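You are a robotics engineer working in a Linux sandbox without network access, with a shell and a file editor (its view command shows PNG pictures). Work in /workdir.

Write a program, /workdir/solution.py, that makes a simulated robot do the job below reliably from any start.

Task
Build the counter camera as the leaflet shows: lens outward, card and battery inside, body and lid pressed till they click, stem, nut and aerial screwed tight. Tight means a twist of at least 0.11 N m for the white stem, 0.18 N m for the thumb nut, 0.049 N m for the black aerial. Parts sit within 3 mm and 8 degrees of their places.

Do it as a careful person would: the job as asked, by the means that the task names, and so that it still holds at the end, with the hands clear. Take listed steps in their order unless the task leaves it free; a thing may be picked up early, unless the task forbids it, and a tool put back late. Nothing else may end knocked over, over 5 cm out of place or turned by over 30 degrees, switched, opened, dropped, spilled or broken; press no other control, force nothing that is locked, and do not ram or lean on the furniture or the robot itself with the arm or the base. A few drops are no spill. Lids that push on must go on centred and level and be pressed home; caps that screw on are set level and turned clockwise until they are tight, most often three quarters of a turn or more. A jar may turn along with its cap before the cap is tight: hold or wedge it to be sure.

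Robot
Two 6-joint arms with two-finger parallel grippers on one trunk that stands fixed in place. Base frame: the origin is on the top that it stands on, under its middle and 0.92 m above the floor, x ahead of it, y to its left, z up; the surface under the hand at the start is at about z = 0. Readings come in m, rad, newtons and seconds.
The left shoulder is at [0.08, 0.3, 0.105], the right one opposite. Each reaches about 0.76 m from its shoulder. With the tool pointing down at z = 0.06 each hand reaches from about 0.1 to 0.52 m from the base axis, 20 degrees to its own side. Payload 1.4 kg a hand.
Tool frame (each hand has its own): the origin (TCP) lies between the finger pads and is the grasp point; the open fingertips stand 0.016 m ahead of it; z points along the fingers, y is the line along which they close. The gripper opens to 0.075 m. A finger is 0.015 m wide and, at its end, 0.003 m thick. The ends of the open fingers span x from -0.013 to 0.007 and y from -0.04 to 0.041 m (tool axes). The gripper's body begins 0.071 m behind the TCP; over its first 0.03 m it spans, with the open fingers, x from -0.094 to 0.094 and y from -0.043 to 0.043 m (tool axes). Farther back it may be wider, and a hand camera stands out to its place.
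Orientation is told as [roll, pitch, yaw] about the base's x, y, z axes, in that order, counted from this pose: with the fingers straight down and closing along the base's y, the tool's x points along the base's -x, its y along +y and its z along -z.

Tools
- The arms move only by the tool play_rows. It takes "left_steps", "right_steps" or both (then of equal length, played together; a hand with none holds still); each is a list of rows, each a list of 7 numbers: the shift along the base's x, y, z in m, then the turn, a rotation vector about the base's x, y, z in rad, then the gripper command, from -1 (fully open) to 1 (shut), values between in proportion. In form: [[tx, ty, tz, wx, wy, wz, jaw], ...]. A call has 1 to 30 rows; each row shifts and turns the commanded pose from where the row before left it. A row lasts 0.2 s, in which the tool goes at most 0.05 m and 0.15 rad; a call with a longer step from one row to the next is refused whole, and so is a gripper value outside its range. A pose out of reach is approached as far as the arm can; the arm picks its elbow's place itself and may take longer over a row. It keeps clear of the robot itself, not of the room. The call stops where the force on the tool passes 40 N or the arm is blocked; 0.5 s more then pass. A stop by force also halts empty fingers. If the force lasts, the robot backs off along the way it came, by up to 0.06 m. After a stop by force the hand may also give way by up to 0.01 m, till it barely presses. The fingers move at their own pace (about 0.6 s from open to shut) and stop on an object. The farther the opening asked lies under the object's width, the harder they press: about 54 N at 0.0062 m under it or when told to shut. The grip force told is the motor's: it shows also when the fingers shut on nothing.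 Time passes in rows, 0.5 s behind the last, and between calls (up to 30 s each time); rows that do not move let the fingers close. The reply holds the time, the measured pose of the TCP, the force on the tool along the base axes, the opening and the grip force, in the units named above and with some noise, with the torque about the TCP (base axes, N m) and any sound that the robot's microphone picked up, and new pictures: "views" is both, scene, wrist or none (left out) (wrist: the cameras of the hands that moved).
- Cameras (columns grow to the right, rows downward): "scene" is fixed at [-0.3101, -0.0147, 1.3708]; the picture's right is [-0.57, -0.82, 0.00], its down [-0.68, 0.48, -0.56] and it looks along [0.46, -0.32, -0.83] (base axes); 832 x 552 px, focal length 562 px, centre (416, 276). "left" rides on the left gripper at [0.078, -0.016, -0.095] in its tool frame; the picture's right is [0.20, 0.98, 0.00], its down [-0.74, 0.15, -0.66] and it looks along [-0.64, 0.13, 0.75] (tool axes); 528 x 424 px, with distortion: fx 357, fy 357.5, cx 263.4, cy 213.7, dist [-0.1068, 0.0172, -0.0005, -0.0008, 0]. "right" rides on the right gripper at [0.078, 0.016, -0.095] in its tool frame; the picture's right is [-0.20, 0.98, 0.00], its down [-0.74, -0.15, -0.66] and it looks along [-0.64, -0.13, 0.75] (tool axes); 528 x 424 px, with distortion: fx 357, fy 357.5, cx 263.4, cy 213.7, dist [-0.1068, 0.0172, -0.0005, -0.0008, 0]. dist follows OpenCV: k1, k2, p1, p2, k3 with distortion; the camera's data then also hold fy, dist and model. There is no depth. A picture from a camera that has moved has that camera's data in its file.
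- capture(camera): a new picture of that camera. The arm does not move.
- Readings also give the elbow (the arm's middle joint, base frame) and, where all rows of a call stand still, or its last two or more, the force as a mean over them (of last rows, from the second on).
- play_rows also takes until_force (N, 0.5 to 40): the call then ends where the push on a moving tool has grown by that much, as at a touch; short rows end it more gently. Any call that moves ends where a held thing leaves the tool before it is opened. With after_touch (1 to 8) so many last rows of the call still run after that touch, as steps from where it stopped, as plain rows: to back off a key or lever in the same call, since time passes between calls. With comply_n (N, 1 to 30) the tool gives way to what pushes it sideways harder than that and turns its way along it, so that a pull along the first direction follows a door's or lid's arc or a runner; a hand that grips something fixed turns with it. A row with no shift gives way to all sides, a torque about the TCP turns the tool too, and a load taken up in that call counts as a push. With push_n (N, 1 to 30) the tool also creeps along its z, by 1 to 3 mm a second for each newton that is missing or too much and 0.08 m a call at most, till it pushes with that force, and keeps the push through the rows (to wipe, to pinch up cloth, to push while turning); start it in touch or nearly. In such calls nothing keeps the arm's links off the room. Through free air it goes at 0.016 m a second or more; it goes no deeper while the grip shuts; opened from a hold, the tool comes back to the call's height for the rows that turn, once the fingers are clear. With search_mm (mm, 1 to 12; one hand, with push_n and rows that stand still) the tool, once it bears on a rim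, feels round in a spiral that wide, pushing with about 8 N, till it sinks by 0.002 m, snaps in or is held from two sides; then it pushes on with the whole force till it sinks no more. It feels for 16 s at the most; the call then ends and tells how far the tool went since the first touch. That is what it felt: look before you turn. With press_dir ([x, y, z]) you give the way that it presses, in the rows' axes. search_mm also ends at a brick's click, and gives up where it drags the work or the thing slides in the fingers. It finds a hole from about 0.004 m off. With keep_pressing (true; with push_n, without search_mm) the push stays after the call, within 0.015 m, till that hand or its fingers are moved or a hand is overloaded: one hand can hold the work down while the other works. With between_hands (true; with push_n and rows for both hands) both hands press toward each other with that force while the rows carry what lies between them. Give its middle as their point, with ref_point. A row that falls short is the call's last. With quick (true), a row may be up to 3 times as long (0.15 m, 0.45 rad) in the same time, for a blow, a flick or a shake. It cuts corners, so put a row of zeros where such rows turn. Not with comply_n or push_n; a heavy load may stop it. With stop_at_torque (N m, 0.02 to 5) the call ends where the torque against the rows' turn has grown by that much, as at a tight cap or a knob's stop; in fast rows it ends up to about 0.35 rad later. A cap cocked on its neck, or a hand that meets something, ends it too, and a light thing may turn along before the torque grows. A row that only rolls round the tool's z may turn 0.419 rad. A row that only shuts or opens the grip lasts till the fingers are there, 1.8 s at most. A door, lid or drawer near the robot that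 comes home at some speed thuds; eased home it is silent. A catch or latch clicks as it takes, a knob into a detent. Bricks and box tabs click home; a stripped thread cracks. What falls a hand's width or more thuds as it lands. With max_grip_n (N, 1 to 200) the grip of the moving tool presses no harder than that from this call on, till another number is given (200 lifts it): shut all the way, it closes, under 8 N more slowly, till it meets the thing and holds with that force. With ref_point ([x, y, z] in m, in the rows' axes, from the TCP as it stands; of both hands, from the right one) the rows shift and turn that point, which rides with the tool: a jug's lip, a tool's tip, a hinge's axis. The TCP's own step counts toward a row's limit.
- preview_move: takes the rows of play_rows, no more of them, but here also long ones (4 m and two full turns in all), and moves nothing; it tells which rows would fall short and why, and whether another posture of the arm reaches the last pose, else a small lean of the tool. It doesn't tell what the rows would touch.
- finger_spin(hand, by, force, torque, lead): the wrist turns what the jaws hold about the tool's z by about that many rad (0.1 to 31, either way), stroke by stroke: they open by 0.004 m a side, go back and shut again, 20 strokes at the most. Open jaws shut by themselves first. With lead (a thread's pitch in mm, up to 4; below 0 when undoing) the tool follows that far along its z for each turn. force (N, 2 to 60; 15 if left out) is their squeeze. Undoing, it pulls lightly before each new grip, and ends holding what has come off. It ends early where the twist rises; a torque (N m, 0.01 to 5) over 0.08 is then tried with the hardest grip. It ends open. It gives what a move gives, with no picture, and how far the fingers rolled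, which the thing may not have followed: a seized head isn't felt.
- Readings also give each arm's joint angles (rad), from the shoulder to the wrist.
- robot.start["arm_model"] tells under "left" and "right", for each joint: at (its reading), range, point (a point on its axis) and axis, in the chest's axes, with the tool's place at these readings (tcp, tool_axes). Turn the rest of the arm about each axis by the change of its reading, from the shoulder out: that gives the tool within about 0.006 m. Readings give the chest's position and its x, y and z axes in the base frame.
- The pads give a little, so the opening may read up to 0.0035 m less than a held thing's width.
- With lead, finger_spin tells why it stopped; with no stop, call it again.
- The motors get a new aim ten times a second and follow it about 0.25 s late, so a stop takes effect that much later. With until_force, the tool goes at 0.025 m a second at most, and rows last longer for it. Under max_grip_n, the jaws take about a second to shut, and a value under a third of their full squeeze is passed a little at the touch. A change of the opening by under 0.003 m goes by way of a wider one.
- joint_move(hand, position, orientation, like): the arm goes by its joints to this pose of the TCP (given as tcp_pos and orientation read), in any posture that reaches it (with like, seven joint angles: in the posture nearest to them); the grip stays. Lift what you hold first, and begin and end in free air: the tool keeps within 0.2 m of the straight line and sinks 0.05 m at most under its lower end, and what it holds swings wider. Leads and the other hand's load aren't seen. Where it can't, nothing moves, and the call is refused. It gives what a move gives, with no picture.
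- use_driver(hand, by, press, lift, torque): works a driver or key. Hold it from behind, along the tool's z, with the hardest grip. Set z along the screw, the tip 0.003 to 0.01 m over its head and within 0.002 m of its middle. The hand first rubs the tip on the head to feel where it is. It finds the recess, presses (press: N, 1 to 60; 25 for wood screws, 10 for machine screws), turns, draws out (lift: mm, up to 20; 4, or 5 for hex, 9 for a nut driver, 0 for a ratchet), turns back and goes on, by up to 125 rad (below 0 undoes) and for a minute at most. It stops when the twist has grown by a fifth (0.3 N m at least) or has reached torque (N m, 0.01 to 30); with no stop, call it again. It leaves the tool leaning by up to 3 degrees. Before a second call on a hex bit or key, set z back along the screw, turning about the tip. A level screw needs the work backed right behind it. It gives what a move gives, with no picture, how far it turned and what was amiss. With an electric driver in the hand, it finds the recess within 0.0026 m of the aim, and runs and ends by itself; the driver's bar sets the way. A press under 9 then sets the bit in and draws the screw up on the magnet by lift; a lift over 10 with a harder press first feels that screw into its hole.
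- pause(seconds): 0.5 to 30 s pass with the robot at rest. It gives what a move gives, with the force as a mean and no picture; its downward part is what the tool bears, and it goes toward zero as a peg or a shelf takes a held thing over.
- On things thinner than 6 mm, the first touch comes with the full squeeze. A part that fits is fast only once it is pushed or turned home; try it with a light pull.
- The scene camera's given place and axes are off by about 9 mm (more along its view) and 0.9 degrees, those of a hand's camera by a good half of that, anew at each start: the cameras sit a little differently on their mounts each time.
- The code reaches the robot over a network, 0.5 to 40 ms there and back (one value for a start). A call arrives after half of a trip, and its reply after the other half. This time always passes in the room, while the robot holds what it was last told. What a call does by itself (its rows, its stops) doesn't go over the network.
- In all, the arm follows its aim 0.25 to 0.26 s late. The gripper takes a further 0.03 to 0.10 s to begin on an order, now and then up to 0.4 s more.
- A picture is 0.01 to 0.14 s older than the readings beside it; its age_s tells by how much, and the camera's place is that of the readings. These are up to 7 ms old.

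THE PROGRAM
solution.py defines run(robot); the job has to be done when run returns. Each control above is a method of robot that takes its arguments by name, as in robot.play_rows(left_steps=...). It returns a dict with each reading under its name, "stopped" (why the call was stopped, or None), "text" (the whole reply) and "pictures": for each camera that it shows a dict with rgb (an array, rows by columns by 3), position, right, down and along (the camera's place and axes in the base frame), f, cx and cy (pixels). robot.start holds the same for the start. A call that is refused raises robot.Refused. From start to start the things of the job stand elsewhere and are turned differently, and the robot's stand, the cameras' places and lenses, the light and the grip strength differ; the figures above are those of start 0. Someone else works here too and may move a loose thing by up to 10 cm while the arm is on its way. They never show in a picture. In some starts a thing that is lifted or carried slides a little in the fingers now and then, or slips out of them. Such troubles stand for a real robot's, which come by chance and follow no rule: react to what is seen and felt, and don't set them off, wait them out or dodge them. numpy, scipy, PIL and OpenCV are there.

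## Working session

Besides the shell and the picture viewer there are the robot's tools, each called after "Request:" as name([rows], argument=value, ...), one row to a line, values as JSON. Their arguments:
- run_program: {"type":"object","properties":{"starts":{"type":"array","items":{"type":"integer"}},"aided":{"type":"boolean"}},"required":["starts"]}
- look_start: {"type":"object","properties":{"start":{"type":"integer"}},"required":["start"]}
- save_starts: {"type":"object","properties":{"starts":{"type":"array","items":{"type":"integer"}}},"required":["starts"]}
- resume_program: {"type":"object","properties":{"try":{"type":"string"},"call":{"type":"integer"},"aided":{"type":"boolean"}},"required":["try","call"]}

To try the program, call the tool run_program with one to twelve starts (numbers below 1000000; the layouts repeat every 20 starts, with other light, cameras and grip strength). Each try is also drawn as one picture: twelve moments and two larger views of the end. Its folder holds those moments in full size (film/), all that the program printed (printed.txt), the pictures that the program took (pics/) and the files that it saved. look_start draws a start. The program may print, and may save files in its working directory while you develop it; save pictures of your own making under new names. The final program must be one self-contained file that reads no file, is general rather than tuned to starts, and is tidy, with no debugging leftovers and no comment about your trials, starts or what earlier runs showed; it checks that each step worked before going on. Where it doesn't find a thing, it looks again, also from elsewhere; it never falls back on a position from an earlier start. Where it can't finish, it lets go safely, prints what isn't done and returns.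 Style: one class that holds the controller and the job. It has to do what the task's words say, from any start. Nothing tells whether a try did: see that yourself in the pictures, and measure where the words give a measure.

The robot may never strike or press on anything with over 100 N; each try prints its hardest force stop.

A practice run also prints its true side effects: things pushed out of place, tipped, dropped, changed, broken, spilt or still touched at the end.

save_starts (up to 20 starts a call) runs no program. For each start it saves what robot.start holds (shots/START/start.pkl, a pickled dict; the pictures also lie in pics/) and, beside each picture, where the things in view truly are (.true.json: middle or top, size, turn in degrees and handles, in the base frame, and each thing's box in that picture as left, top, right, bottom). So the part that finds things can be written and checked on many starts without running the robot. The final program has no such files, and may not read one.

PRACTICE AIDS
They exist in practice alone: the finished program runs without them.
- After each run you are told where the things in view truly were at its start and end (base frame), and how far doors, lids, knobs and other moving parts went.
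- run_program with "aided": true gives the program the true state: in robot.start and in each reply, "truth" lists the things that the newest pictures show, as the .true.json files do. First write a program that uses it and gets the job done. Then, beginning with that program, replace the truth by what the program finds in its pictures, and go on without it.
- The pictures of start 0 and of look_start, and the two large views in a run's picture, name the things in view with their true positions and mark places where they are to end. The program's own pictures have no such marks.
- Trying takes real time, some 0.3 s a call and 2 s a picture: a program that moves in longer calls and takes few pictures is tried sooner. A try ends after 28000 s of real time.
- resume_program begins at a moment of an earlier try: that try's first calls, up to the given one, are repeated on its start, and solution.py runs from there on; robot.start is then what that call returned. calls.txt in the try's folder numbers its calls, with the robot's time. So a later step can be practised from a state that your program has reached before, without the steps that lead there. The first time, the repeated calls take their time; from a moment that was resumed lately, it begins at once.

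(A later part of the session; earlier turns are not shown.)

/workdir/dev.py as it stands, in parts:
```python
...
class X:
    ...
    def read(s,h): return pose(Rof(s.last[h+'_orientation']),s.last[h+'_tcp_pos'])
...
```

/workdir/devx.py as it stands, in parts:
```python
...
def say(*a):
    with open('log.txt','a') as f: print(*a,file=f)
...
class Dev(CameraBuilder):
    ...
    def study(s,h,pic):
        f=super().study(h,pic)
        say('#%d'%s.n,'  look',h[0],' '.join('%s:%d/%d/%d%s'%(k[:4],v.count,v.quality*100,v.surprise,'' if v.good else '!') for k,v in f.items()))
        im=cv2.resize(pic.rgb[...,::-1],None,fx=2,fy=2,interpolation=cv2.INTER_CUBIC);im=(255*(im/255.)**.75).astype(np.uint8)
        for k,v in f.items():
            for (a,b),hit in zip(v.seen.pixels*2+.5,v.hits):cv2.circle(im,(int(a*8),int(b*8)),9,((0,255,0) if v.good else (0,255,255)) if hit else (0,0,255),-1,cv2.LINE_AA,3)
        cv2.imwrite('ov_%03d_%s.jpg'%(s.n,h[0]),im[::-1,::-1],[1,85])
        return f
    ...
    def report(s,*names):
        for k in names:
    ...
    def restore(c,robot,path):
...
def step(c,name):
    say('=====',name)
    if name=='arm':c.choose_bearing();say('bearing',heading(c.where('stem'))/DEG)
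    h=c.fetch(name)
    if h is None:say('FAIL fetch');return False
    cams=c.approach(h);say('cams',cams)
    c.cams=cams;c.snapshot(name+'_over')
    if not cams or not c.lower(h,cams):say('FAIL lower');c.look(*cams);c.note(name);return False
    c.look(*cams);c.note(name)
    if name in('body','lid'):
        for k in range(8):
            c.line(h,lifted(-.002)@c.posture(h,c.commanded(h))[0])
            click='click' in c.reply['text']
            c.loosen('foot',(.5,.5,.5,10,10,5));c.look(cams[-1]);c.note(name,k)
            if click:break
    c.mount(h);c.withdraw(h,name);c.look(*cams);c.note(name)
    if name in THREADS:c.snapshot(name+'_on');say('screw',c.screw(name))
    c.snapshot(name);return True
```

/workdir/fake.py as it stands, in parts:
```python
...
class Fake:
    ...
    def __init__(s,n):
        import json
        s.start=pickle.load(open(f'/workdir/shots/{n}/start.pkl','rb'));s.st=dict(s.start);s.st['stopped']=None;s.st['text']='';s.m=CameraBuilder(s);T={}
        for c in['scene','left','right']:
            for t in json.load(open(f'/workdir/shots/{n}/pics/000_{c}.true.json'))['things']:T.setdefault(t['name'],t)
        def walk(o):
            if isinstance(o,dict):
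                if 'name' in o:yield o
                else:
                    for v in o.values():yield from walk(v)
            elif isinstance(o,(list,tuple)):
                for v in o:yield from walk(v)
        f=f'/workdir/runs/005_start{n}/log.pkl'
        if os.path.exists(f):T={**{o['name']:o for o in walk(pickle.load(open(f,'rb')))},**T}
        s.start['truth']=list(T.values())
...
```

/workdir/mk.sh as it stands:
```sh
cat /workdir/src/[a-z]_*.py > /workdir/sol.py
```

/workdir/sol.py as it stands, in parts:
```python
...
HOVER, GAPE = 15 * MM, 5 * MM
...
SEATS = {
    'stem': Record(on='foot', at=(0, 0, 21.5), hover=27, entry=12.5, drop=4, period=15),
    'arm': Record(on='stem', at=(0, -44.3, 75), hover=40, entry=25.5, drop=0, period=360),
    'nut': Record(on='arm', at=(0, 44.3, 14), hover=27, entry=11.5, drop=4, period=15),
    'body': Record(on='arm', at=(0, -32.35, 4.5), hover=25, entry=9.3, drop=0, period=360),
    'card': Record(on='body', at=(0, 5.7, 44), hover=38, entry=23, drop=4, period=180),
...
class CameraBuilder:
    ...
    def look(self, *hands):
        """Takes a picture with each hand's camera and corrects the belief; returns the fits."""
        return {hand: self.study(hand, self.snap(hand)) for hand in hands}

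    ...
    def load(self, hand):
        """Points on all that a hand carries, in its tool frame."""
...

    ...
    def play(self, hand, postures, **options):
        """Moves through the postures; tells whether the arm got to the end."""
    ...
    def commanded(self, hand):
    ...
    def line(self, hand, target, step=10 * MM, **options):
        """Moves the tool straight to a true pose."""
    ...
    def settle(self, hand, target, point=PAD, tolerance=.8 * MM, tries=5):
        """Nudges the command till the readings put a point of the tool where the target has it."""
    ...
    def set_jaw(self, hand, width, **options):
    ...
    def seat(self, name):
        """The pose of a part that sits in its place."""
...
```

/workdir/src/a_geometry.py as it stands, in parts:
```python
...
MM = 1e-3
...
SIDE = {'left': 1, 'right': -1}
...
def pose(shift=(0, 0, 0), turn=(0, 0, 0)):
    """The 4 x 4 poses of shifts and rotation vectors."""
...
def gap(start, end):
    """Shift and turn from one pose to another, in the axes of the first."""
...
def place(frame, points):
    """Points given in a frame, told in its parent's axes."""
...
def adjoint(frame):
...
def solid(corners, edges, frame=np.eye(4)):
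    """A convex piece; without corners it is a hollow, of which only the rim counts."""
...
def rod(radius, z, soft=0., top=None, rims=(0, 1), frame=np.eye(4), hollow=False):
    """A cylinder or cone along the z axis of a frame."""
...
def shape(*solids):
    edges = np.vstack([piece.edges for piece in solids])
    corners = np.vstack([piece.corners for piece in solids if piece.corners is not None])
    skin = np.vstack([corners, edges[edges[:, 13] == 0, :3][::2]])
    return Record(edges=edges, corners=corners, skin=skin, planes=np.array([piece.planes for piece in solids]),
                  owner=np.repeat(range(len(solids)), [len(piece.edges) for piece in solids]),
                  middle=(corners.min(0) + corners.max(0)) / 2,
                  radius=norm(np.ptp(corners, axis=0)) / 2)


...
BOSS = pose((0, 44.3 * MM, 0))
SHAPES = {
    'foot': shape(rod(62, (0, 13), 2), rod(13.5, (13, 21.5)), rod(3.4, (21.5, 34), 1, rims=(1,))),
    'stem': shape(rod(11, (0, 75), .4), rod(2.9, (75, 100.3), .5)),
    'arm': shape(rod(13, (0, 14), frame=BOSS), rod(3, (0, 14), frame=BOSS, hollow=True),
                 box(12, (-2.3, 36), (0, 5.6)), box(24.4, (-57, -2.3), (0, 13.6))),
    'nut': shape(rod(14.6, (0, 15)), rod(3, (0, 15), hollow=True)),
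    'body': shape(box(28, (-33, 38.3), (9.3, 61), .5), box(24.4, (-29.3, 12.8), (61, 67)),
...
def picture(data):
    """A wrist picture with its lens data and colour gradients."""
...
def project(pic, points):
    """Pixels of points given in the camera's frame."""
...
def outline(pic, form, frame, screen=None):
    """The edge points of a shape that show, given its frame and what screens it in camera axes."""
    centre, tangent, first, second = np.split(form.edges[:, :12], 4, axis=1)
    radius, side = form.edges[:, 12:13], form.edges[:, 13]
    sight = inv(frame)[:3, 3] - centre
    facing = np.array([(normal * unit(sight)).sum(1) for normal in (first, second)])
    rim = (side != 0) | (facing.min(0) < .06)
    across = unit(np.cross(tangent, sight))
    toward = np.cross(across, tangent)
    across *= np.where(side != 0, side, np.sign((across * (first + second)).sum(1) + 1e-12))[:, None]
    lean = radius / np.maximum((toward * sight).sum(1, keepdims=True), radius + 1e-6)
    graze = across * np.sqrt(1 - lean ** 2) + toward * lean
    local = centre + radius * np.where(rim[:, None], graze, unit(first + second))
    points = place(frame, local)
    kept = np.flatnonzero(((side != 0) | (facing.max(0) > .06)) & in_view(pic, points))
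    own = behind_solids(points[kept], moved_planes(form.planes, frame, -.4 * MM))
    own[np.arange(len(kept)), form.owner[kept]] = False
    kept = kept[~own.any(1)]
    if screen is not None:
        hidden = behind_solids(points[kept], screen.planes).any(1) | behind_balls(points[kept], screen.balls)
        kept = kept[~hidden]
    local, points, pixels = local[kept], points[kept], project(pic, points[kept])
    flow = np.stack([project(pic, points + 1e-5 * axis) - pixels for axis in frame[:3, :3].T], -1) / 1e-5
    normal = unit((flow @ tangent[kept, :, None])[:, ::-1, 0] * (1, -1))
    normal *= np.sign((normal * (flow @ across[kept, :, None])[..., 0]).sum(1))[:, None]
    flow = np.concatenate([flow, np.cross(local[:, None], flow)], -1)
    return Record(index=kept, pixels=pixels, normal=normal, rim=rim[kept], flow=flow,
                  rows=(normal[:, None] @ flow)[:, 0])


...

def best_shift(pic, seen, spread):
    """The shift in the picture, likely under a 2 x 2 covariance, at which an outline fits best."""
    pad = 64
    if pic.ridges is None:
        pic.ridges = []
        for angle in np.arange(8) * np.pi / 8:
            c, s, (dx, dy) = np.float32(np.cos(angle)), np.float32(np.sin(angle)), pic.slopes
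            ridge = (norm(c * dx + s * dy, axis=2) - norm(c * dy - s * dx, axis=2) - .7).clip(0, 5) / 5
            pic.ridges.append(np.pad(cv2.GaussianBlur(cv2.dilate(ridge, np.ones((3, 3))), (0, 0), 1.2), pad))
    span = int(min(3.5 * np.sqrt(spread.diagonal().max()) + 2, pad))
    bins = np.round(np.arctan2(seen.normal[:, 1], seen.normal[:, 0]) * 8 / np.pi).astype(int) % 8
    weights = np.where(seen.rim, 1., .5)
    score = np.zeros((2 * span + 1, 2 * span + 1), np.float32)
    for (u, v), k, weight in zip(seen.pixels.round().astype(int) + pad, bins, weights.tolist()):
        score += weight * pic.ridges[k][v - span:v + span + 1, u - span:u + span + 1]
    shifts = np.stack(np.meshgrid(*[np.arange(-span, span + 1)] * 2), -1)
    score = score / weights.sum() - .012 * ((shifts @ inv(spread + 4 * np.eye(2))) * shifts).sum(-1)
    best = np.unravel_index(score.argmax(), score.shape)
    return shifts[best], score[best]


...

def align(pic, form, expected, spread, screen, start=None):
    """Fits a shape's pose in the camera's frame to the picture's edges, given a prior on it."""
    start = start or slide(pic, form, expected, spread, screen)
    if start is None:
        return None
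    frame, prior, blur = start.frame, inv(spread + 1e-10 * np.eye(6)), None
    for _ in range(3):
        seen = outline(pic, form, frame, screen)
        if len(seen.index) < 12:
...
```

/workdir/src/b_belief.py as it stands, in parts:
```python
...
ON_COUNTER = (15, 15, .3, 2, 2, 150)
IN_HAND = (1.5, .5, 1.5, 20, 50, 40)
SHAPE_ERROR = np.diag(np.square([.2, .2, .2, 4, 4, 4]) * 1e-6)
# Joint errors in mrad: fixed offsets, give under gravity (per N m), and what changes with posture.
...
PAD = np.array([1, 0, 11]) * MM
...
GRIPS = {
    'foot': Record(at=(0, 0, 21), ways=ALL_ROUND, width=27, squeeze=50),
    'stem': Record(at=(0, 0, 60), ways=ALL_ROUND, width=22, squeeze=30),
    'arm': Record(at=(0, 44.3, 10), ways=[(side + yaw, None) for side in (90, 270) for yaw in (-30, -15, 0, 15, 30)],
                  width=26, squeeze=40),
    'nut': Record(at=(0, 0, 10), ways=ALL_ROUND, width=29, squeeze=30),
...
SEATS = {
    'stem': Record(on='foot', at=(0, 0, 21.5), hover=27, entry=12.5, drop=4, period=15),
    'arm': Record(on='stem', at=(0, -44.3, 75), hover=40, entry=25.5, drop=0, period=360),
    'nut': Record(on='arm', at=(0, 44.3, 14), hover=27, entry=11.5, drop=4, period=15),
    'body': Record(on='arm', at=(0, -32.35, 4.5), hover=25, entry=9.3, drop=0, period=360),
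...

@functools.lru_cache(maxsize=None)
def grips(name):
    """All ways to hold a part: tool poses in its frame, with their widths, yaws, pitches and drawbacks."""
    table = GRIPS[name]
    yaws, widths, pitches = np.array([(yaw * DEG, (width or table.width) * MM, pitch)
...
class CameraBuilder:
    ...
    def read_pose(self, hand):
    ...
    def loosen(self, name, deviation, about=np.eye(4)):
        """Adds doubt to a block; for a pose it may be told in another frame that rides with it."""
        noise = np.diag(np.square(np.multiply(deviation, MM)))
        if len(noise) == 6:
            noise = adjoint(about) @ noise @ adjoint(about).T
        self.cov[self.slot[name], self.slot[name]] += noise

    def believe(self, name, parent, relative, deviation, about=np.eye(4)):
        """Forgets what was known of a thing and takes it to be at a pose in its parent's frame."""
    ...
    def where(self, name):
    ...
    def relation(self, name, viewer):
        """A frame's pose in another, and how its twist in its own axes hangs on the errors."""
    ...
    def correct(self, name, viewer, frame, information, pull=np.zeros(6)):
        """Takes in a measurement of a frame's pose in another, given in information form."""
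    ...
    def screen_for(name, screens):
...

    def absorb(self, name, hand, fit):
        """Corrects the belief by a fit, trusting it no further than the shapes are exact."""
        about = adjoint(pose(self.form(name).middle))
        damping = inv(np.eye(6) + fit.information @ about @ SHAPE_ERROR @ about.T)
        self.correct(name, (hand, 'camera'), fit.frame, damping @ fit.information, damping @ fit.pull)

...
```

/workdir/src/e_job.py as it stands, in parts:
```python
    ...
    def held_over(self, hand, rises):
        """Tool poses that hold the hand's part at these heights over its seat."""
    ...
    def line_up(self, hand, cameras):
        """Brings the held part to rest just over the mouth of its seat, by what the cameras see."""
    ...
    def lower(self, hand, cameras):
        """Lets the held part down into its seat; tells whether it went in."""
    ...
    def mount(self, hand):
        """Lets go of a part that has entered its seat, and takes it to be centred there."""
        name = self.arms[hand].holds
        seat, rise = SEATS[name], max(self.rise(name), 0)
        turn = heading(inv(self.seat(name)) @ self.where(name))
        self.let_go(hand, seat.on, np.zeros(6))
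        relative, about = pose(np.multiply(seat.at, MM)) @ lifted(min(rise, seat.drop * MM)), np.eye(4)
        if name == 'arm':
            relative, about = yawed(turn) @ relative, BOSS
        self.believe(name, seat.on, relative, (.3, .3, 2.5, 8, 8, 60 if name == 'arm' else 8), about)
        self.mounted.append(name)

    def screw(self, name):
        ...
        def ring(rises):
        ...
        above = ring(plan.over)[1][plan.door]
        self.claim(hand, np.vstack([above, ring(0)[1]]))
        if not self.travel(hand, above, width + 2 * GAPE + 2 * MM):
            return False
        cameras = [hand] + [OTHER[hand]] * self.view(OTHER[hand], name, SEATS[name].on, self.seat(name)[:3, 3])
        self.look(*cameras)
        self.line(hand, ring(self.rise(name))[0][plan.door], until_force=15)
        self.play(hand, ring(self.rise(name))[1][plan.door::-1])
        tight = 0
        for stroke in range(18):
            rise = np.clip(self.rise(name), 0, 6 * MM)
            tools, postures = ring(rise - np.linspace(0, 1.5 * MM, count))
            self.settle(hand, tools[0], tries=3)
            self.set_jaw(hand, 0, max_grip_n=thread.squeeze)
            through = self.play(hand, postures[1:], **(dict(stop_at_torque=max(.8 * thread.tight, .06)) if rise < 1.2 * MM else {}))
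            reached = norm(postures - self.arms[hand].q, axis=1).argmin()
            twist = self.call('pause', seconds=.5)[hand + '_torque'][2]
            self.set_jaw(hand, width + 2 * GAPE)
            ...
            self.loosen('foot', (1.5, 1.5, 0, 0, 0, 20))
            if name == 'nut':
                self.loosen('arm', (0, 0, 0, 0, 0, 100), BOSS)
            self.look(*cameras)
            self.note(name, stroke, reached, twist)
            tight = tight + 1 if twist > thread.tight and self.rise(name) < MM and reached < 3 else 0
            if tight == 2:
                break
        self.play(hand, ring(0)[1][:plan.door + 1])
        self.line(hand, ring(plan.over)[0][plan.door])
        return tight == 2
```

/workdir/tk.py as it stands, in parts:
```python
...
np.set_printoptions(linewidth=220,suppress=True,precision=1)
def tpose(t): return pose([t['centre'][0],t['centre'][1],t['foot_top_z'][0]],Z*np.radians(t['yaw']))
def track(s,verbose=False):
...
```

View /tmp/m.png

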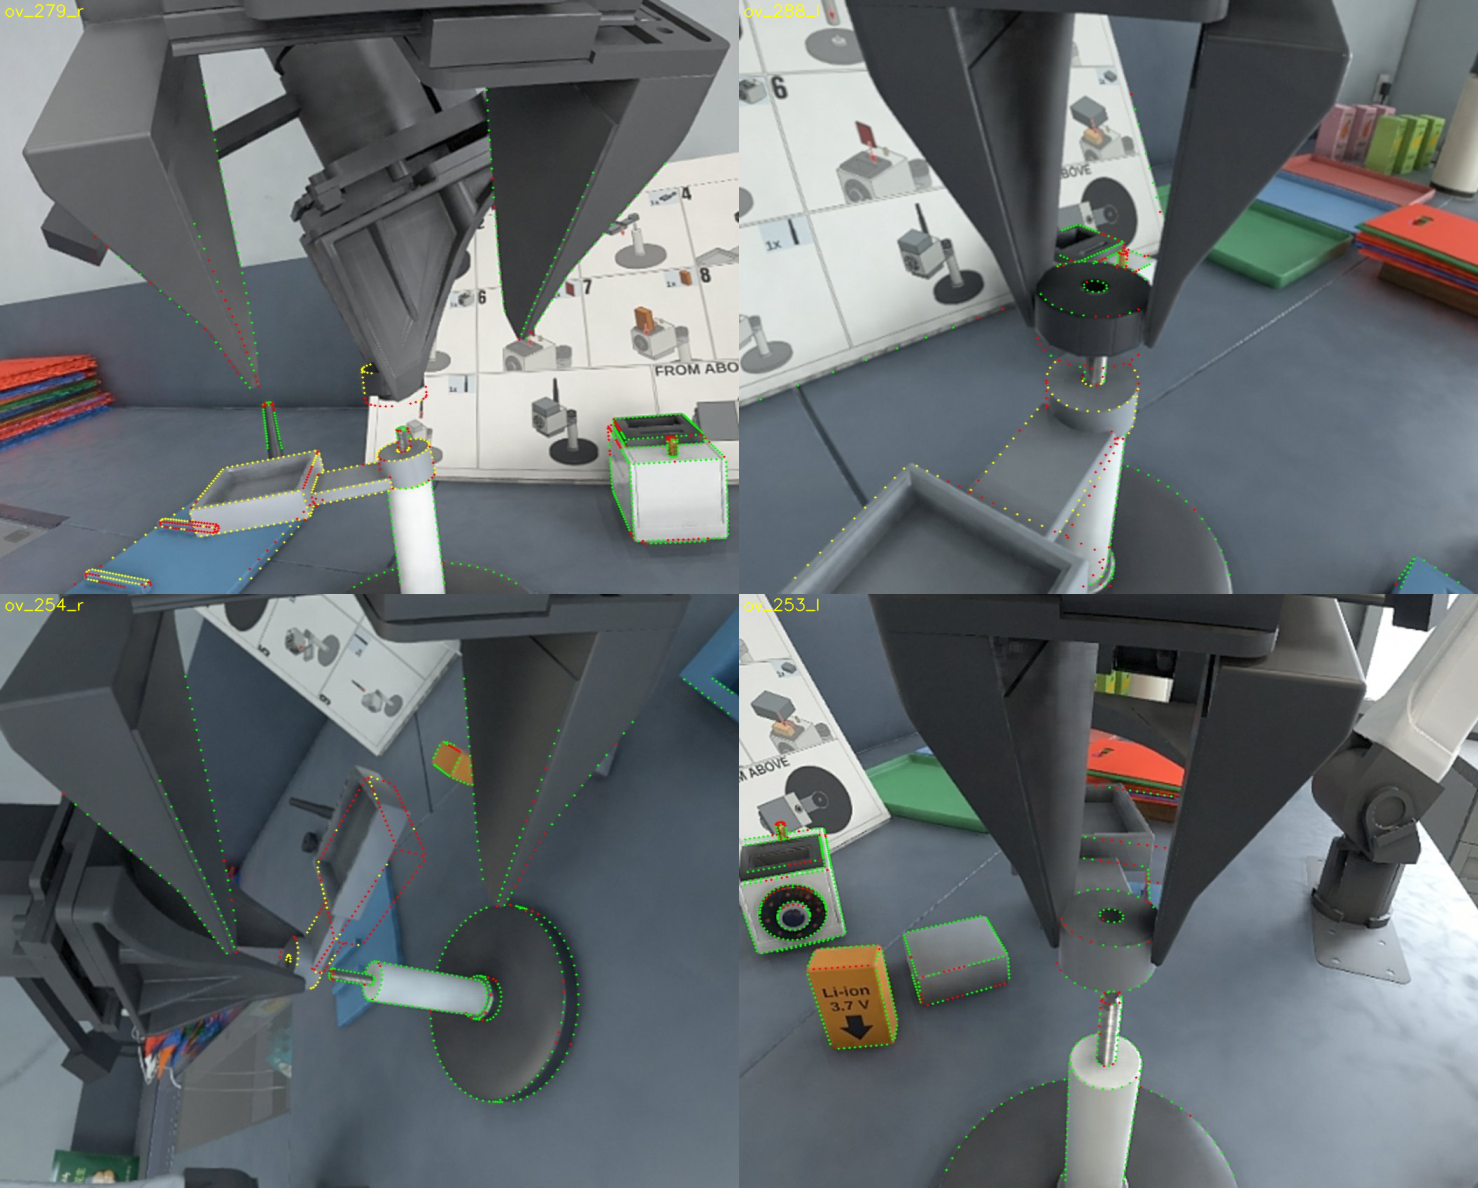

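```bash
cd /workdir; export OMP_NUM_THREADS=1; python3 - <<'E'
import re,json
T={}
for n in range(20):
  for cam in['scene','left','right']:
    for t in json.load(open(f'/workdir/shots/{n}/pics/000_{cam}.true.json'))['things']:
        if 'size' in t and t.get('tilt')==0:T.setdefault(t['name'],(t['size'],t['foot_top_z']))
print(T)
p='src/a_geometry.py';s=open(p).read()
s=s.replace("rod(13.5, (13, 21.5)), rod(3.4, (21.5, 34)","rod(13.5, (13, 22)), rod(3.4, (22, 34)").replace("(75, 100.3)","(75, 100.7)")
s=s.replace("return Record(index=kept, pixels=pixels,","return Record(index=kept, local=local, tangent=tangent[kept], pixels=pixels,")
s=s.replace("def best_shift(pic, seen, spread):","def best_shift(pic, pixels, directions, weights, spread):")
a=s.index("    bins = np.round(np.arctan2(seen.normal");b=s.index("def align(")
s=s[:a]+'''    bins = np.round(np.arctan2(directions[:, 0], -directions[:, 1]) * 8 / np.pi).astype(int) % 8
    score = np.zeros((2 * span + 1, 2 * span + 1), np.float32)
    for (u, v), k, weight in zip(pixels.clip(0, pic.size - 1).round().astype(int) + pad, bins, weights.tolist()):
        score += weight * pic.ridges[k][v - span:v + span + 1, u - span:u + span + 1]
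    shifts = np.stack(np.meshgrid(*[np.arange(-span, span + 1)] * 2), -1)
    score = score / weights.sum() - .012 * ((shifts @ inv(spread + 4 * np.eye(2))) * shifts).sum(-1)
    best = np.unravel_index(score.argmax(), score.shape)
    return shifts[best], score[best]


def slide(pic, form, frame, spread, screen):
    """Moves and turns an uncertain shape to where its outline fits best as a whole."""
    seen = outline(pic, form, frame, screen)
    if len(seen.index) < 12:
        return None
    flow = seen.flow.mean(0)
    blur = flow @ spread @ flow.T
    gain = spread @ flow.T @ inv(blur + 2 * np.eye(2))
    sizes, axes = np.linalg.eigh(spread - gain @ flow @ spread)
    root = axes * np.sqrt(sizes.clip(0))
    _, warps, ways = np.linalg.svd(seen.rows @ root / np.sqrt(len(seen.rows)), full_matrices=False)
    if blur.trace() < 4 and warps[0] < 1.2:
        return Record(frame=frame, spread=spread, score=0)
    counts = np.minimum(np.floor(warps / 1.2), (5, 3, 1, 0, 0, 0)).astype(int)
    grid = np.array(list(itertools.product(*(np.arange(-n, n + 1) * 2.6 / (n + .5) for n in counts))))
    root, few, found = root @ ways.T, slice(None, None, len(seen.rows) // 120 + 1), []
    for point in grid[norm(grid, axis=1) < 2.7]:
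        trial = frame @ pose(*np.split(root @ point, 2))
        pixels, ahead = (project(pic, place(trial, seen.local[few] + k * MM * seen.tangent[few])) for k in (0, 1))
        shift, score = best_shift(pic, pixels, ahead - pixels, np.where(seen.rim[few], 1., .5), blur)
        found.append((score - .012 * point @ point, trial @ pose(*np.split(gain @ shift, 2))))
    score, frame = max(found, key=lambda pair: pair[0])
    root = root / (counts + 1)
    return Record(frame=frame, spread=root @ root.T, score=score)


'''+s[b:]
s=s.replace("radius=norm(np.ptp(corners, axis=0)) / 2)","radius=norm(np.ptp(corners, axis=0)) / 2, girth=np.median(np.ptp(corners, axis=0)))")
open(p,'w').write(s)

p='src/b_belief.py';s=open(p).read()
s=s.replace("at=(0, 0, 21.5), hover=27, entry=12.5","at=(0, 0, 22.2), hover=27, entry=12")
s=s.replace("'nut': Record(on='arm', at=(0, 44.3, 14), hover=27, entry=11.5","'nut': Record(on='stem', at=(0, 0, 89), hover=27, entry=12").replace("entry=25.5","entry=26")
s=s.replace("IN_HAND = (1.5, .5, 1.5, 20, 50, 40)","IN_HAND = (.8, .3, .8, 15, 40, 40)")
s=s.replace('''        noise = np.diag(np.square(np.multiply(deviation, MM)))
        if len(noise) == 6:
            noise = adjoint(about) @ noise @ adjoint(about).T
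        self.cov[self.slot[name], self.slot[name]] += noise
''','''        self.cov[self.slot[name], self.slot[name]] += noise(deviation, about)
''')
s=s.replace('''

@functools.lru_cache(maxsize=None)
def grips''','''

def noise(deviation, about=np.eye(4)):
    """The covariance of independent errors; those of a pose may be told in another frame that rides with it."""
    result = np.diag(np.square(np.multiply(deviation, MM)))
    return adjoint(about) @ result @ adjoint(about).T if len(result) == 6 else result


@functools.lru_cache(maxsize=None)
def grips''')
s=s.replace('''        """Adds doubt to a block; for a pose it may be told in another frame that rides with it."""\n''','')
s=s.replace("SHAPE_ERROR = np.diag(np.square([.2, .2, .2, 4, 4, 4]) * 1e-6)","SHAPE_ERROR = (.2, .2, .2, 4, 4, 4)")
a=s.index("    def absorb(");
s=s[:a]+'''    def slack(self, name):
        """How far a thing may have shifted unseen, as a covariance: in the fingers, on its seat or on the counter."""
        if self.parent[name] in SIDE:
            return noise((3.5, .6, 5, 30, 140, 140), inv(self.value[name]) @ pose(PAD))
        if name in self.mounted[1:]:
            return noise((.3, .3, 2, 60, 40, 150), BOSS) if name == 'arm' else noise((.3, .3, 4, 15, 15, 10))
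        return noise((6, 6, 2, 80, 80, 120) if name == 'arm' else (6, 6, .3, 2, 2, 120))

    def fit(self, name, hand, pic, screens, slack=0.):
        """Fits a thing to a picture, starting from the belief, and judges the fit."""
        form = self.form(name)
        expected, rates = self.relation(name, (hand, 'camera'))
        spread = rates @ self.cov @ rates.T + slack
        fit = align(pic, form, expected, spread, self.screen_for(name, screens))
        if fit is not None:
            depth = np.r_[(inv(expected)[:3, 3] - form.middle) * .3 * MM / form.girth, 0, 0, 0]
            fit.error = noise(SHAPE_ERROR, pose(form.middle)) + np.outer(depth, depth)
            shift = gap(expected, fit.frame)
            fit.surprise = shift @ solve(spread + fit.error, shift)
            fit.good = fit.quality > .52 + 3 / fit.count and fit.surprise < 25 + 200 * max(fit.quality - .65, 0)
            fit.wide = spread[:3, :3].trace() > (3 * MM) ** 2
        return fit

    def absorb(self, name, hand, fit):
        """Corrects the belief by a fit, trusting it no further than the shapes are exact."""
        damping = inv(np.eye(6) + fit.information @ fit.error)
        self.correct(name, (hand, 'camera'), fit.frame, damping @ fit.information, damping @ fit.pull)
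        self.doubted.discard(name)

    def study(self, hand, pic):
        """Fits the fingers and every known thing to a picture; returns the fits by name."""
        arm, fits, screens = self.arms[hand], {}, self.screens(hand)
        distance = {name: norm(self.relation(name, (hand, 'camera'))[0][:3, 3]) for name in self.known}
        names = sorted((name for name in self.known if distance[name] < .5),
                       key=lambda name: (name in self.doubted, -np.sqrt(len(SHAPES[name].edges)) / distance[name]))
        for name in [hand] * (arm.width > 20 * MM and not arm.holds) + names:
            fit = self.fit(name, hand, pic, screens)
            if fit is None:
                continue
            if name in GRIPS and fit.count > 20 and (fit.quality < .7 or fit.surprise > 20):
                second = self.fit(name, hand, pic, screens, self.slack(name))
                needed = max(.6 + 4 / fit.count, fit.quality + (.1 if fit.surprise < 20 else -.03))
                if second is not None and second.good and second.quality > needed and second.count > .7 * fit.count:
                    self.cov[self.slot[name], self.slot[name]] += self.slack(name)
                    fit = second
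            fits[name] = fit
            if fit.good:
                self.absorb(name, hand, fit)
                screens = self.screens(hand) if fit.wide else screens
        return fits
'''
open(p,'w').write(s)
p='devx.py';s=open(p).read()
s=s.replace("'' if v.good else '!')","('w' if v.wide else '')+('' if v.good else '!'))")
open(p,'w').write(s)
E
sh mk.sh
cat > re.py <<'E'
E
rm re.py
cat > replay.py <<'E'
"""re-study saved pictures from a snapshot (no motion between): replay.py run snap call hand [call hand ...]"""
import sys,glob,json
from devx import *
from PIL import Image
d='/workdir/runs/'+sys.argv[1];c=Dev.restore(None,d+'/snap_%s.pkl'%sys.argv[2]);os.chdir('/tmp');open('log.txt','w')
for n,h in zip(sys.argv[3::2],sys.argv[4::2]):
    f=sorted(glob.glob(d+'/pics/*_%s.png'%h));ov=sorted(glob.glob(d+'/ov_*_%s.jpg'%h[0]));f=f[len(f)-len(ov):][[int(o[-9:-6]) for o in ov].index(int(n))]
    j=json.load(open(f[:-3]+'json')) if os.path.exists(f[:-3]+'json') else {}
    L=c.lens;pic=picture(dict(rgb=np.array(Image.open(f).convert('RGB')),f=j.get('f',L.focal[0]),fy=j.get('fy',L.focal[1]),cx=j.get('cx',L.centre[0]),cy=j.get('cy',L.centre[1]),dist=j.get('dist',L.dist)))
    c.n=int(n);t=time.time();c.study(h,pic);say(time.time()-t);c.report(*[a.holds for a in c.arms.values() if a.holds],*c.mounted[1:])
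print(open('log.txt').read())
E
ls runs/009_start8/pics | tail -n 3; python3 replay.py 009_start8 arm_over 253 left 254 right;  python3 replay.py 009_start12 nut_over 278 left 279 right
```

```text
{'round black foot': ([0.124, 0.124, 0.034], [0.0, 0.034]), 'grey arm': ([0.049, 0.114, 0.014], [0.0, 0.014]), 'red memory card': ([0.024, 0.002, 0.032], [0.008, 0.04]), 'orange battery': ([0.034, 0.018, 0.057], [0.0, 0.057]), 'white stem': ([0.022, 0.022, 0.101], [0.008, 0.109]), 'thumb nut': ([0.03, 0.03, 0.015], [0.0, 0.015]), 'white camera body': ([0.056, 0.076, 0.072], [0.0, 0.072]), 'grey lid': ([0.056, 0.05, 0.023], [0.0, 0.023]), 'black aerial': ([0.014, 0.014, 0.088], [0.008, 0.096]), 'blue parts board': ([0.12, 0.24, 0.02], [0.0, 0.02]), 'blue parts block': ([0.052, 0.1, 0.02], [0.0, 0.02]), 'green tray': ([0.178, 0.232, 0.016], [0.0, 0.016])}
294_left.png
295_right.json
295_right.png
#253   look l arm:64/67/0 foot:29/93/0 body:257/90/1 stem:85/86/2 lid:76/85/0 batt:71/95/0
0.4412848949432373
    arm bel [208.6 -25.7 141.5] yaw 14.5 tilt 3.6 | true ([0.218, -0.023, 0.141], 28.0, 1)
    stem bel [194.8  17.9  72.7] yaw 19.7 tilt 0.1 | true ([0.195, 0.018, 0.073], -145.0, 0)
#254   look r righ:103/86/0 arm:127/86/3w bloc:14/100/0 foot:110/87/0 stem:98/96/1 batt:26/91/0
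0.3184936046600342
    arm bel [218.1 -23.2 141.7] yaw 27.7 tilt 1.5 | true ([0.218, -0.023, 0.141], 28.0, 1)
    stem bel [194.8  17.9  72.7] yaw 19.5 tilt 0.1 | true ([0.195, 0.018, 0.073], -145.0, 0)

#278   look l arm:89/80/6w body:58/57/3 nut:35/79/0 foot:26/84/2 bloc:11/78/2 stem:39/86/2 leaf:22/77/0
0.3153419494628906
    nut bel [327.8  10.1 145.9] yaw -161.8 tilt 1.0 | true ([0.326, 0.011, 0.147], -86.0, 1)
    stem bel [330.   11.6  72.3] yaw -162.3 tilt 0.3 | true ([0.33, 0.012, 0.073], -100.0, 0)
    arm bel [316.7  54.  100. ] yaw -162.4 tilt 7.0 | true ([0.316, 0.053, 0.101], -161.0, 6)
#279   look r righ:107/84/0 arm:155/87/16 body:209/79/0 foot:16/93/2 boar:103/73/11 nut:27/44/5! stem:49/86/0 aeri:49/74/0
0.2566399574279785
    nut bel [327.6  10.1 145.9] yaw -161.8 tilt 1.0 | true ([0.326, 0.011, 0.147], -86.0, 1)
    stem bel [329.9  11.6  72.3] yaw -160.4 tilt 0.3 | true ([0.33, 0.012, 0.073], -100.0, 0)
    arm bel [315.9  54.1 100.7] yaw -161.6 tilt 6.1 | true ([0.316, 0.053, 0.101], -161.0, 6)
```

```bash
cd /workdir; python3 - <<'E'
import cv2,numpy as np
a=cv2.imread('runs/009_start12/ov_271_l.jpg');b=cv2.imread('/tmp/ov_278_l.jpg');c=cv2.imread('/tmp/ov_279_r.jpg')
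def cr(im,x,y,r=130):
    t=im[y-r:y+r,x-r:x+r];t=(255*(t/255.)**.7).astype(np.uint8);return cv2.resize(t,None,fx=2,fy=2,interpolation=cv2.INTER_CUBIC)
cv2.imwrite('/tmp/m.png',np.hstack([cr(a,505,440),cr(b,505,440),cr(c,565,555)]))
E
```

```text
(no output)
```

View /tmp/m.png

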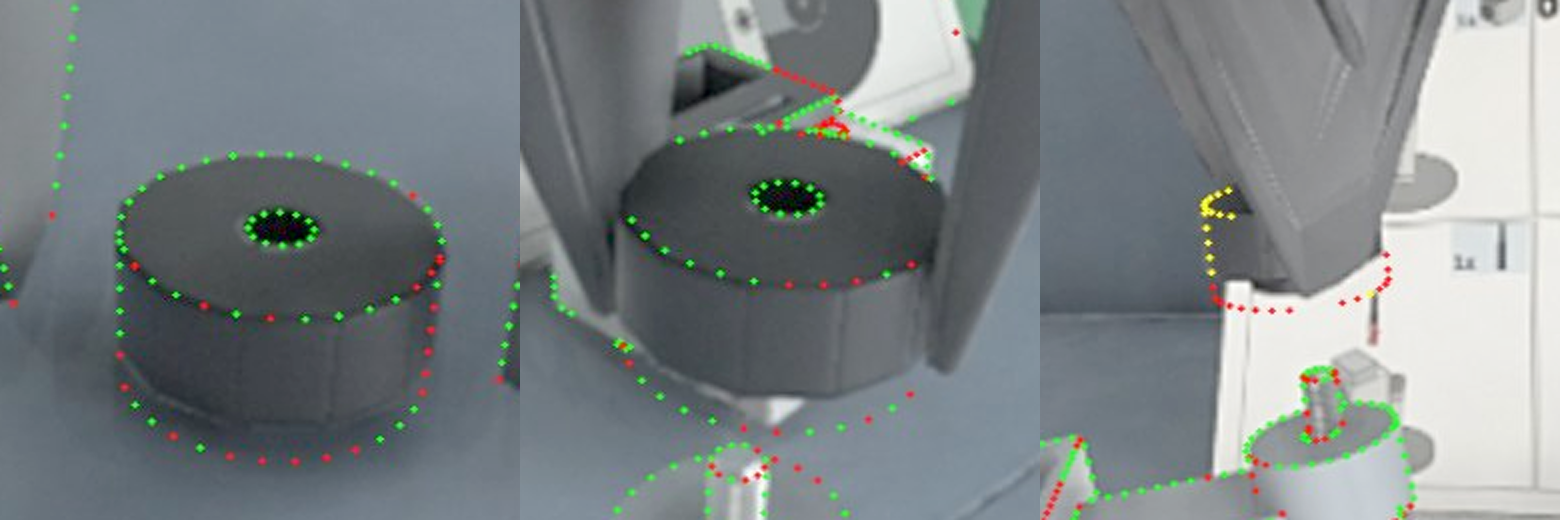

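```bash
cd /workdir; export OMP_NUM_THREADS=1; python3 - <<'E'
p='src/a_geometry.py';s=open(p).read()
s=s.replace("shape(rod(14.6, (0, 15)), rod(3, (0, 15), hollow=True))","shape(rod(14.7, (3.3, 15)), rod(3, (0, 15), hollow=True), solid(rod(7, (0, 3.3)).corners, []))")
open(p,'w').write(s)
p='src/e_job.py';s=open(p).read()
a=s.index("        tight = 0\n");b=s.index("        self.play(hand, ring(0)[1][:plan.door + 1])")
s=s[:a]+'''        tight, stiff = 0, False
        for stroke in range(24):
            rise = np.clip(self.rise(name), 0, 6 * MM)
            tools, postures = ring(rise - np.linspace(0, 1.5 * MM, count))
            self.settle(hand, tools[0], tolerance=1.2 * MM, tries=3)
            self.set_jaw(hand, 0, max_grip_n=thread.squeeze)
            before = self.reply[hand + '_torque'][2]
            if stiff:
                self.play(hand, postures[1:4])
                twist = self.reply[hand + '_torque'][2]
                tight, stiff = (tight + 1, True) if twist > 1.3 * thread.tight else (0, False)
            else:
                stiff = not self.play(hand, postures[1:], **dict(stop_at_torque=1.3 * thread.tight) if rise < 2 * MM else {})
                twist = self.reply[hand + '_torque'][2]
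            reached = norm(postures - self.arms[hand].q, axis=1).argmin()
            self.set_jaw(hand, width + 2 * GAPE)
            self.play(hand, ring(rise)[1][:reached + 1][::-1])
            self.loosen(name, (0, 0, .7, 0, 0, 0))
            self.loosen('foot', (1, 1, 0, 0, 0, 20))
            if name == 'nut':
                self.loosen('arm', (0, 0, 0, 20, 5, 100), BOSS)
            self.look(*cameras)
            self.note(name, stroke, reached, before, twist)
            if tight == 2:
                break
'''+s[b:]
s=s.replace("""        self.believe(name, seat.on, relative, (.3, .3, 2.5, 8, 8, 60 if name == 'arm' else 8), about)""","""        self.believe(name, seat.on, relative, (.3, .3, 1, 70, 20, 60) if name == 'arm' else (.3, .3, 2.5, 8, 8, 8), about)""")
open(p,'w').write(s)
p='devx.py';s=open(p).read()
s=s.replace("""    if not cams or not c.lower(h,cams):say('FAIL lower');c.look(*cams);c.note(name);return False
""","""    return step2(c,name,h,cams)
def step2(c,name,h,cams,low=True):
    if low and (not cams or not c.lower(h,cams)):say('FAIL lower');c.look(*cams);c.note(name);return False
""")
open(p,'w').write(s)
E
sh mk.sh; cat > solution.py <<'E'
import sys; sys.path.insert(0,'/workdir')
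from devx import *
@guard
def run(robot):
    c=Dev.restore(robot,'/workdir/runs/009_start12/snap_nut_over.pkl');h='left';name='nut';cams=c.cams
    c.loosen(name,(2,.3,2,10,10,10),inv(c.value[name])@pose(PAD))
    c.line_up(h,cams);c.report(name,'stem')
    T=pose((.002,.0015,0))@c.held_over(h,.013);c.line(h,T);c.settle(h,T);c.look(*cams);c.report(name,'stem')
    c.play(h,[c.commanded(h)],push_n=4,search_mm=4,press_dir=[0,0,-1]);say(c.reply['text'])
    c.arms[h].aim=c.read_pose(h);c.arms[h].trim*=0
    c.look(*cams);c.note(name)
    if not step2(c,name,h,cams,c.rise(name)>.009):return
    for name in list(SEATS)[3:]:
        if not step(c,name):break
E
```

```text
(no output)
```

Request:
resume_program(try="009_start12", call=277, aided=true)

```text
start 12: the program ran to its end; ended at 814 s after 401 calls; force stops 0; side effects: cam battery is still touched; picture: runs/010_start12/film.png
truly, at the start (base frame, m): round black foot middle [0.33, 0.012, 0.017], turned -70.0 degrees; grey arm middle [0.361, 0.221, 0.015], turned 174.0 degrees; red memory card middle [0.158, -0.07, 0.024], turned -90.0 degrees; white stem middle [0.46, 0.243, 0.059], turned -87.0 degrees; thumb nut middle [0.217, 0.156, 0.008], turned -98.0 degrees; white camera body middle [0.471, -0.118, 0.036], turned 97.0 degrees; grey lid middle [0.151, 0.081, 0.012], turned 180.0 degrees; black aerial middle [0.463, 0.183, 0.052], turned -87.0 degrees; blue parts board middle [0.376, 0.209, 0.01], turned -87.0 degrees; green tray middle [0.527, -0.387, 0.008], turned -90.0 degrees; small green bag middle [0.298, -0.47, 0.049], its own corners [[0.194, -0.388, 0.049], [0.184, -0.538, 0.049], [0.384, -0.551, 0.048], [0.394, -0.401, 0.048]], 100% lying open; small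 red bag middle [0.296, -0.467, 0.045], its own corners [[0.187, -0.392, 0.044], [0.186, -0.542, 0.045], [0.386, -0.542, 0.044], [0.387, -0.392, 0.044]], 100% lying open; small red bag middle [0.297, -0.469, 0.041], its own corners [[0.187, -0.394, 0.041], [0.188, -0.544, 0.041], [0.388, -0.544, 0.04], [0.387, -0.394, 0.04]], 100% lying open; small blue bag middle [0.294, -0.468, 0.037], its own corners [[0.185, -0.394, 0.037], [0.185, -0.544, 0.036], [0.385, -0.543, 0.036], [0.385, -0.393, 0.036]], 100% lying open; small red bag middle [0.293, -0.465, 0.033], its own corners [[0.178, -0.399, 0.032], [0.189, -0.548, 0.032], [0.389, -0.533, 0.032], [0.377, -0.384, 0.032]], 100% lying open; small red bag middle [0.294, -0.481, 0.051], its own corners [[0.19, -0.398, 0.051], [0.179, -0.547, 0.051], [0.379, -0.562, 0.05], [0.389, -0.412, 0.051]], 100% lying open
truly, at the end (base frame, m): round black foot middle [0.33, 0.012, 0.017], turned -70.0 degrees; grey arm middle [0.319, 0.054, 0.104], turned -165.0 degrees; red memory card middle [0.312, 0.08, 0.166], turned -166.0 degrees; orange battery middle [0.304, 0.102, 0.201], turned 12.0 degrees; white stem middle [0.33, 0.012, 0.073], turned -101.0 degrees; thumb nut middle [0.33, 0.012, 0.119], turned -121.0 degrees; white camera body middle [0.311, 0.085, 0.139], turned -165.0 degrees; grey lid middle [0.151, 0.081, 0.012], turned 180.0 degrees; black aerial middle [0.463, 0.183, 0.052], turned -87.0 degrees; blue parts board middle [0.376, 0.209, 0.01], turned -87.0 degrees; blue parts block middle [0.184, -0.07, 0.01], turned -90.0 degrees; camera leaflet middle [0.624, -0.078, 0.133], turned -90.0 degrees; spares drawer middle [0.042, 0.09, -0.092], slid to 0.0 (shut 0.0, open 0.25)
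truly, parts that move: stationery drawer slides from 0 (shut) to 250 (open) mm: 0 at the start, 0 to 0 on the way, 0 at the end; spares drawer slides from 0 (shut) to 250 (open) mm: 0 at the start, 0 to 0 on the way, 0 at the end
```

```bash
cd /workdir; f=runs/010_start12/log.txt; grep -n "search_mm" $f | cut -c1-600;  grep -v "^#\|snapshot\|^left_\|^right_\|^chest" $f | cut -c1-170 | head -110
```

```text
23:#296 t354 play_r l n1 [329.3  10.6 124.4] F[1. 0. 1.] M-0.01 w28.4 g28 {'push_n': 4, 'search_mm': 4, 'press_dir': [0, 0, -1]} the left tool went since the first touch: [-0.0007, -0.0018, -0.0062] | stopped in row 1 (left hand): it sank and bears again, or is held from two sides; the commanded pose is now the measured one
    nut bel [330.4  12.  133.8] yaw -160.5 tilt 0.3 | true ([0.33, 0.013, 0.133], -85.0, 1)
    stem bel [329.7  11.6  72.3] yaw -160.7 tilt 0.3 | true ([0.33, 0.012, 0.073], -100.0, 0)
    nut bel [330.9  13.4 130.8] yaw -160.6 tilt 0.3 | true ([0.331, 0.013, 0.131], -85.0, 1)
    stem bel [329.6  11.6  72.4] yaw -160.6 tilt 0.3 | true ([0.33, 0.012, 0.073], -100.0, 0)
t: 353.9
left joints allow a turn about the tool's z of: [1.047, -2.269]
the left tool went since the first touch: [-0.0007, -0.0018, -0.0062]
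stopped in row 1 (left hand): it sank and bears again, or is held from two sides; the commanded pose is now the measured one
NOTE nut rise 6.2 | true nut [330, 12, 125] -85.0 0 arm [316, 53, 101] -161.0 6 foot [330, 12, 17] -70.0 0
NOTE nut rise 6.2 | true nut [330, 12, 125] -84.0 0 arm [316, 53, 101] -161.0 6 foot [330, 12, 17] -70.0 0
NOTE nut rise 6.6 | true nut [330, 12, 125] -84.0 0 arm [316, 53, 101] -161.0 6 foot [330, 12, 17] -70.0 0
NOTE nut 0 9 -0.02 0.07 rise 6.1 | true nut [330, 12, 124] 141.0 0 arm [316, 53, 101] -161.0 6 foot [330, 12, 17] -70.0 0
NOTE nut 1 9 -0.02 0.09 rise 5.8 | true nut [330, 12, 124] 8.0 0 arm [316, 53, 101] -161.0 6 foot [330, 12, 17] -70.0 0
NOTE nut 2 9 0.03 0.04 rise 5.5 | true nut [330, 12, 124] -126.0 0 arm [316, 53, 101] -161.0 6 foot [330, 12, 17] -70.0 0
NOTE nut 3 9 0.06 0.05 rise 5.1 | true nut [330, 12, 123] 100.0 0 arm [316, 53, 101] -161.0 6 foot [330, 12, 17] -70.0 0
NOTE nut 4 9 0.03 0.04 rise 4.8 | true nut [330, 12, 123] -35.0 0 arm [316, 53, 101] -161.0 6 foot [330, 12, 17] -70.0 0
NOTE nut 5 9 0.01 0.07 rise 4.2 | true nut [330, 12, 122] -169.0 0 arm [316, 53, 101] -161.0 6 foot [330, 12, 17] -70.0 0
NOTE nut 6 9 0.05 0.08 rise 3.9 | true nut [330, 12, 122] 57.0 0 arm [316, 53, 101] -161.0 6 foot [330, 12, 17] -70.0 0
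NOTE nut 7 9 0.03 0.02 rise 3.6 | true nut [330, 12, 122] -77.0 0 arm [316, 53, 101] -161.0 6 foot [330, 12, 17] -70.0 0
NOTE nut 8 9 -0.01 0.06 rise 3.2 | true nut [330, 12, 121] 149.0 0 arm [316, 53, 101] -161.0 6 foot [330, 12, 17] -70.0 0
NOTE nut 9 9 0.03 0.11 rise 2.8 | true nut [330, 12, 121] 15.0 0 arm [316, 53, 101] -161.0 6 foot [330, 12, 17] -70.0 0
NOTE nut 10 9 -0.06 0.06 rise 2.3 | true nut [330, 12, 121] -119.0 0 arm [316, 54, 101] -161.0 6 foot [330, 12, 17] -70.0 0
NOTE nut 11 9 0.0 0.06 rise 2.0 | true nut [330, 12, 120] 107.0 0 arm [317, 54, 102] -163.0 5 foot [330, 12, 17] -70.0 0
NOTE nut 12 9 0.07 0.07 rise 1.6 | true nut [330, 12, 120] -27.0 0 arm [318, 54, 102] -164.0 4 foot [330, 12, 17] -70.0 0
NOTE nut 13 9 0.01 0.03 rise 1.7 | true nut [330, 12, 119] -160.0 0 arm [318, 54, 103] -164.0 2 foot [330, 12, 17] -70.0 0
NOTE nut 14 9 0.01 0.04 rise 1.2 | true nut [330, 12, 119] 66.0 0 arm [318, 54, 103] -165.0 1 foot [330, 12, 17] -70.0 0
NOTE nut 15 9 0.05 0.08 rise 0.9 | true nut [330, 12, 119] -68.0 0 arm [319, 54, 104] -165.0 0 foot [330, 12, 17] -70.0 0
NOTE nut 16 4 -0.01 -0.06 rise 0.8 | true nut [330, 12, 119] -110.0 0 arm [317, 54, 104] -164.0 0 foot [330, 12, 17] -70.0 0
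NOTE nut 17 3 0.01 0.05 rise 0.8 | true nut [330, 12, 119] -119.0 0 arm [319, 54, 104] -165.0 0 foot [330, 12, 17] -70.0 0
NOTE nut 18 2 0.05 -0.08 rise 0.8 | true nut [330, 12, 119] -119.0 0 arm [319, 54, 104] -165.0 0 foot [330, 12, 17] -70.0 0
NOTE nut 19 3 0.0 -0.04 rise 0.7 | true nut [330, 12, 119] -119.0 0 arm [319, 54, 104] -165.0 0 foot [330, 12, 17] -70.0 0
NOTE nut 20 2 -0.01 -0.09 rise 0.7 | true nut [330, 12, 119] -120.0 0 arm [319, 54, 104] -165.0 0 foot [330, 12, 17] -70.0 0
NOTE nut 21 3 0.01 0.01 rise 0.7 | true nut [330, 12, 119] -120.0 0 arm [319, 54, 104] -165.0 0 foot [330, 12, 17] -70.0 0
NOTE nut 22 2 -0.01 -0.03 rise 0.8 | true nut [330, 12, 119] -120.0 0 arm [319, 54, 104] -165.0 0 foot [330, 12, 17] -70.0 0
NOTE nut 23 3 0.04 0.07 rise 0.8 | true nut [330, 12, 119] -121.0 0 arm [319, 54, 104] -165.0 0 foot [330, 12, 17] -70.0 0
screw False
===== body
cams ['right', 'left']
    body bel [309.5  85.1 150.1] yaw -165.1 tilt 0.5 | true ([0.31, 0.085, 0.15], -165.0, 0)
    arm bel [318.4  54.2 104.6] yaw -165.2 tilt 0.4 | true ([0.319, 0.054, 0.104], -165.0, 0)
feel True 2
NOTE body rise 2.8 | true body [311, 85, 140] -165.0 0 arm [319, 54, 104] -165.0 0 foot [330, 12, 17] -70.0 0
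NOTE body 0 rise 2.9 | true body [311, 86, 140] -165.0 0 arm [319, 54, 104] -165.0 0 foot [330, 12, 17] -70.0 0
NOTE body 1 rise 2.8 | true body [311, 86, 140] -165.0 0 arm [319, 54, 104] -165.0 0 foot [330, 12, 17] -70.0 0
NOTE body 2 rise 2.9 | true body [311, 86, 140] -165.0 0 arm [319, 54, 104] -165.0 0 foot [330, 12, 17] -70.0 0
NOTE body 3 rise 2.1 | true body [311, 85, 139] -165.0 0 arm [319, 54, 104] -165.0 0 foot [330, 12, 17] -70.0 0
NOTE body 4 rise 2.4 | true body [310, 85, 139] -165.0 0 arm [319, 54, 104] -165.0 0 foot [330, 12, 17] -70.0 0
NOTE body 5 rise 2.6 | true body [310, 85, 139] -165.0 0 arm [319, 54, 104] -165.0 0 foot [330, 12, 17] -70.0 0
NOTE body 6 rise 2.5 | true body [310, 85, 139] -165.0 0 arm [319, 54, 104] -165.0 0 foot [330, 12, 17] -70.0 0
NOTE body 7 rise 2.5 | true body [310, 85, 139] -165.0 0 arm [319, 54, 104] -165.0 0 foot [330, 12, 17] -70.0 0
NOTE body rise 2.2 | true body [311, 85, 139] -165.0 0 arm [319, 54, 104] -165.0 0 foot [330, 12, 17] -70.0 0
===== card
cams ['right', 'left']
    card bel [308.8  80.8 188.9] yaw -165.4 tilt 0.8 | true ([0.31, 0.081, 0.189], -165.0, 0)
    body bel [308.8  85.9 140.8] yaw -165.4 tilt 0.9 | true ([0.311, 0.085, 0.139], -165.0, 0)
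feel True 6
NOTE card rise 5.1 | true card [312, 80, 169] -165.0 1 arm [319, 54, 104] -165.0 0 foot [330, 12, 17] -70.0 0
NOTE card rise 1.9 | true card [312, 80, 166] -166.0 0 arm [319, 54, 104] -165.0 0 foot [330, 12, 17] -70.0 0
===== battery
cams ['left', 'right']
    battery bel [304.6 101.2 202.6] yaw -165.5 tilt 1.0 | true ([0.306, 0.101, 0.202], 13.0, 1)
    body bel [309.1  85.3 140.3] yaw -165.4 tilt 0.9 | true ([0.311, 0.085, 0.139], -165.0, 0)
feel False 6
    battery bel [304.  101.  202.1] yaw -165.6 tilt 0.7 | true ([0.305, 0.101, 0.202], 12.0, 1)
    body bel [309.3  85.  140.1] yaw -165.4 tilt 0.9 | true ([0.311, 0.085, 0.139], -165.0, 0)
feel False 6
    battery bel [304.2 101.8 202.1] yaw -165.5 tilt 1.3 | true ([0.306, 0.101, 0.202], 12.0, 1)
    body bel [309.5  85.  140. ] yaw -165.3 tilt 0.9 | true ([0.311, 0.085, 0.139], -165.0, 0)
feel False 6
    battery bel [304.3 101.9 201.7] yaw -165.2 tilt 1.1 | true ([0.306, 0.102, 0.202], 12.0, 1)
    body bel [309.5  85.  140. ] yaw -165.3 tilt 0.9 | true ([0.311, 0.085, 0.139], -165.0, 0)
feel False 6
FAIL lower
NOTE battery rise 50.4 | true batt [304, 102, 201] 12.0 1 arm [319, 54, 104] -165.0 0 foot [330, 12, 17] -70.0 0
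```

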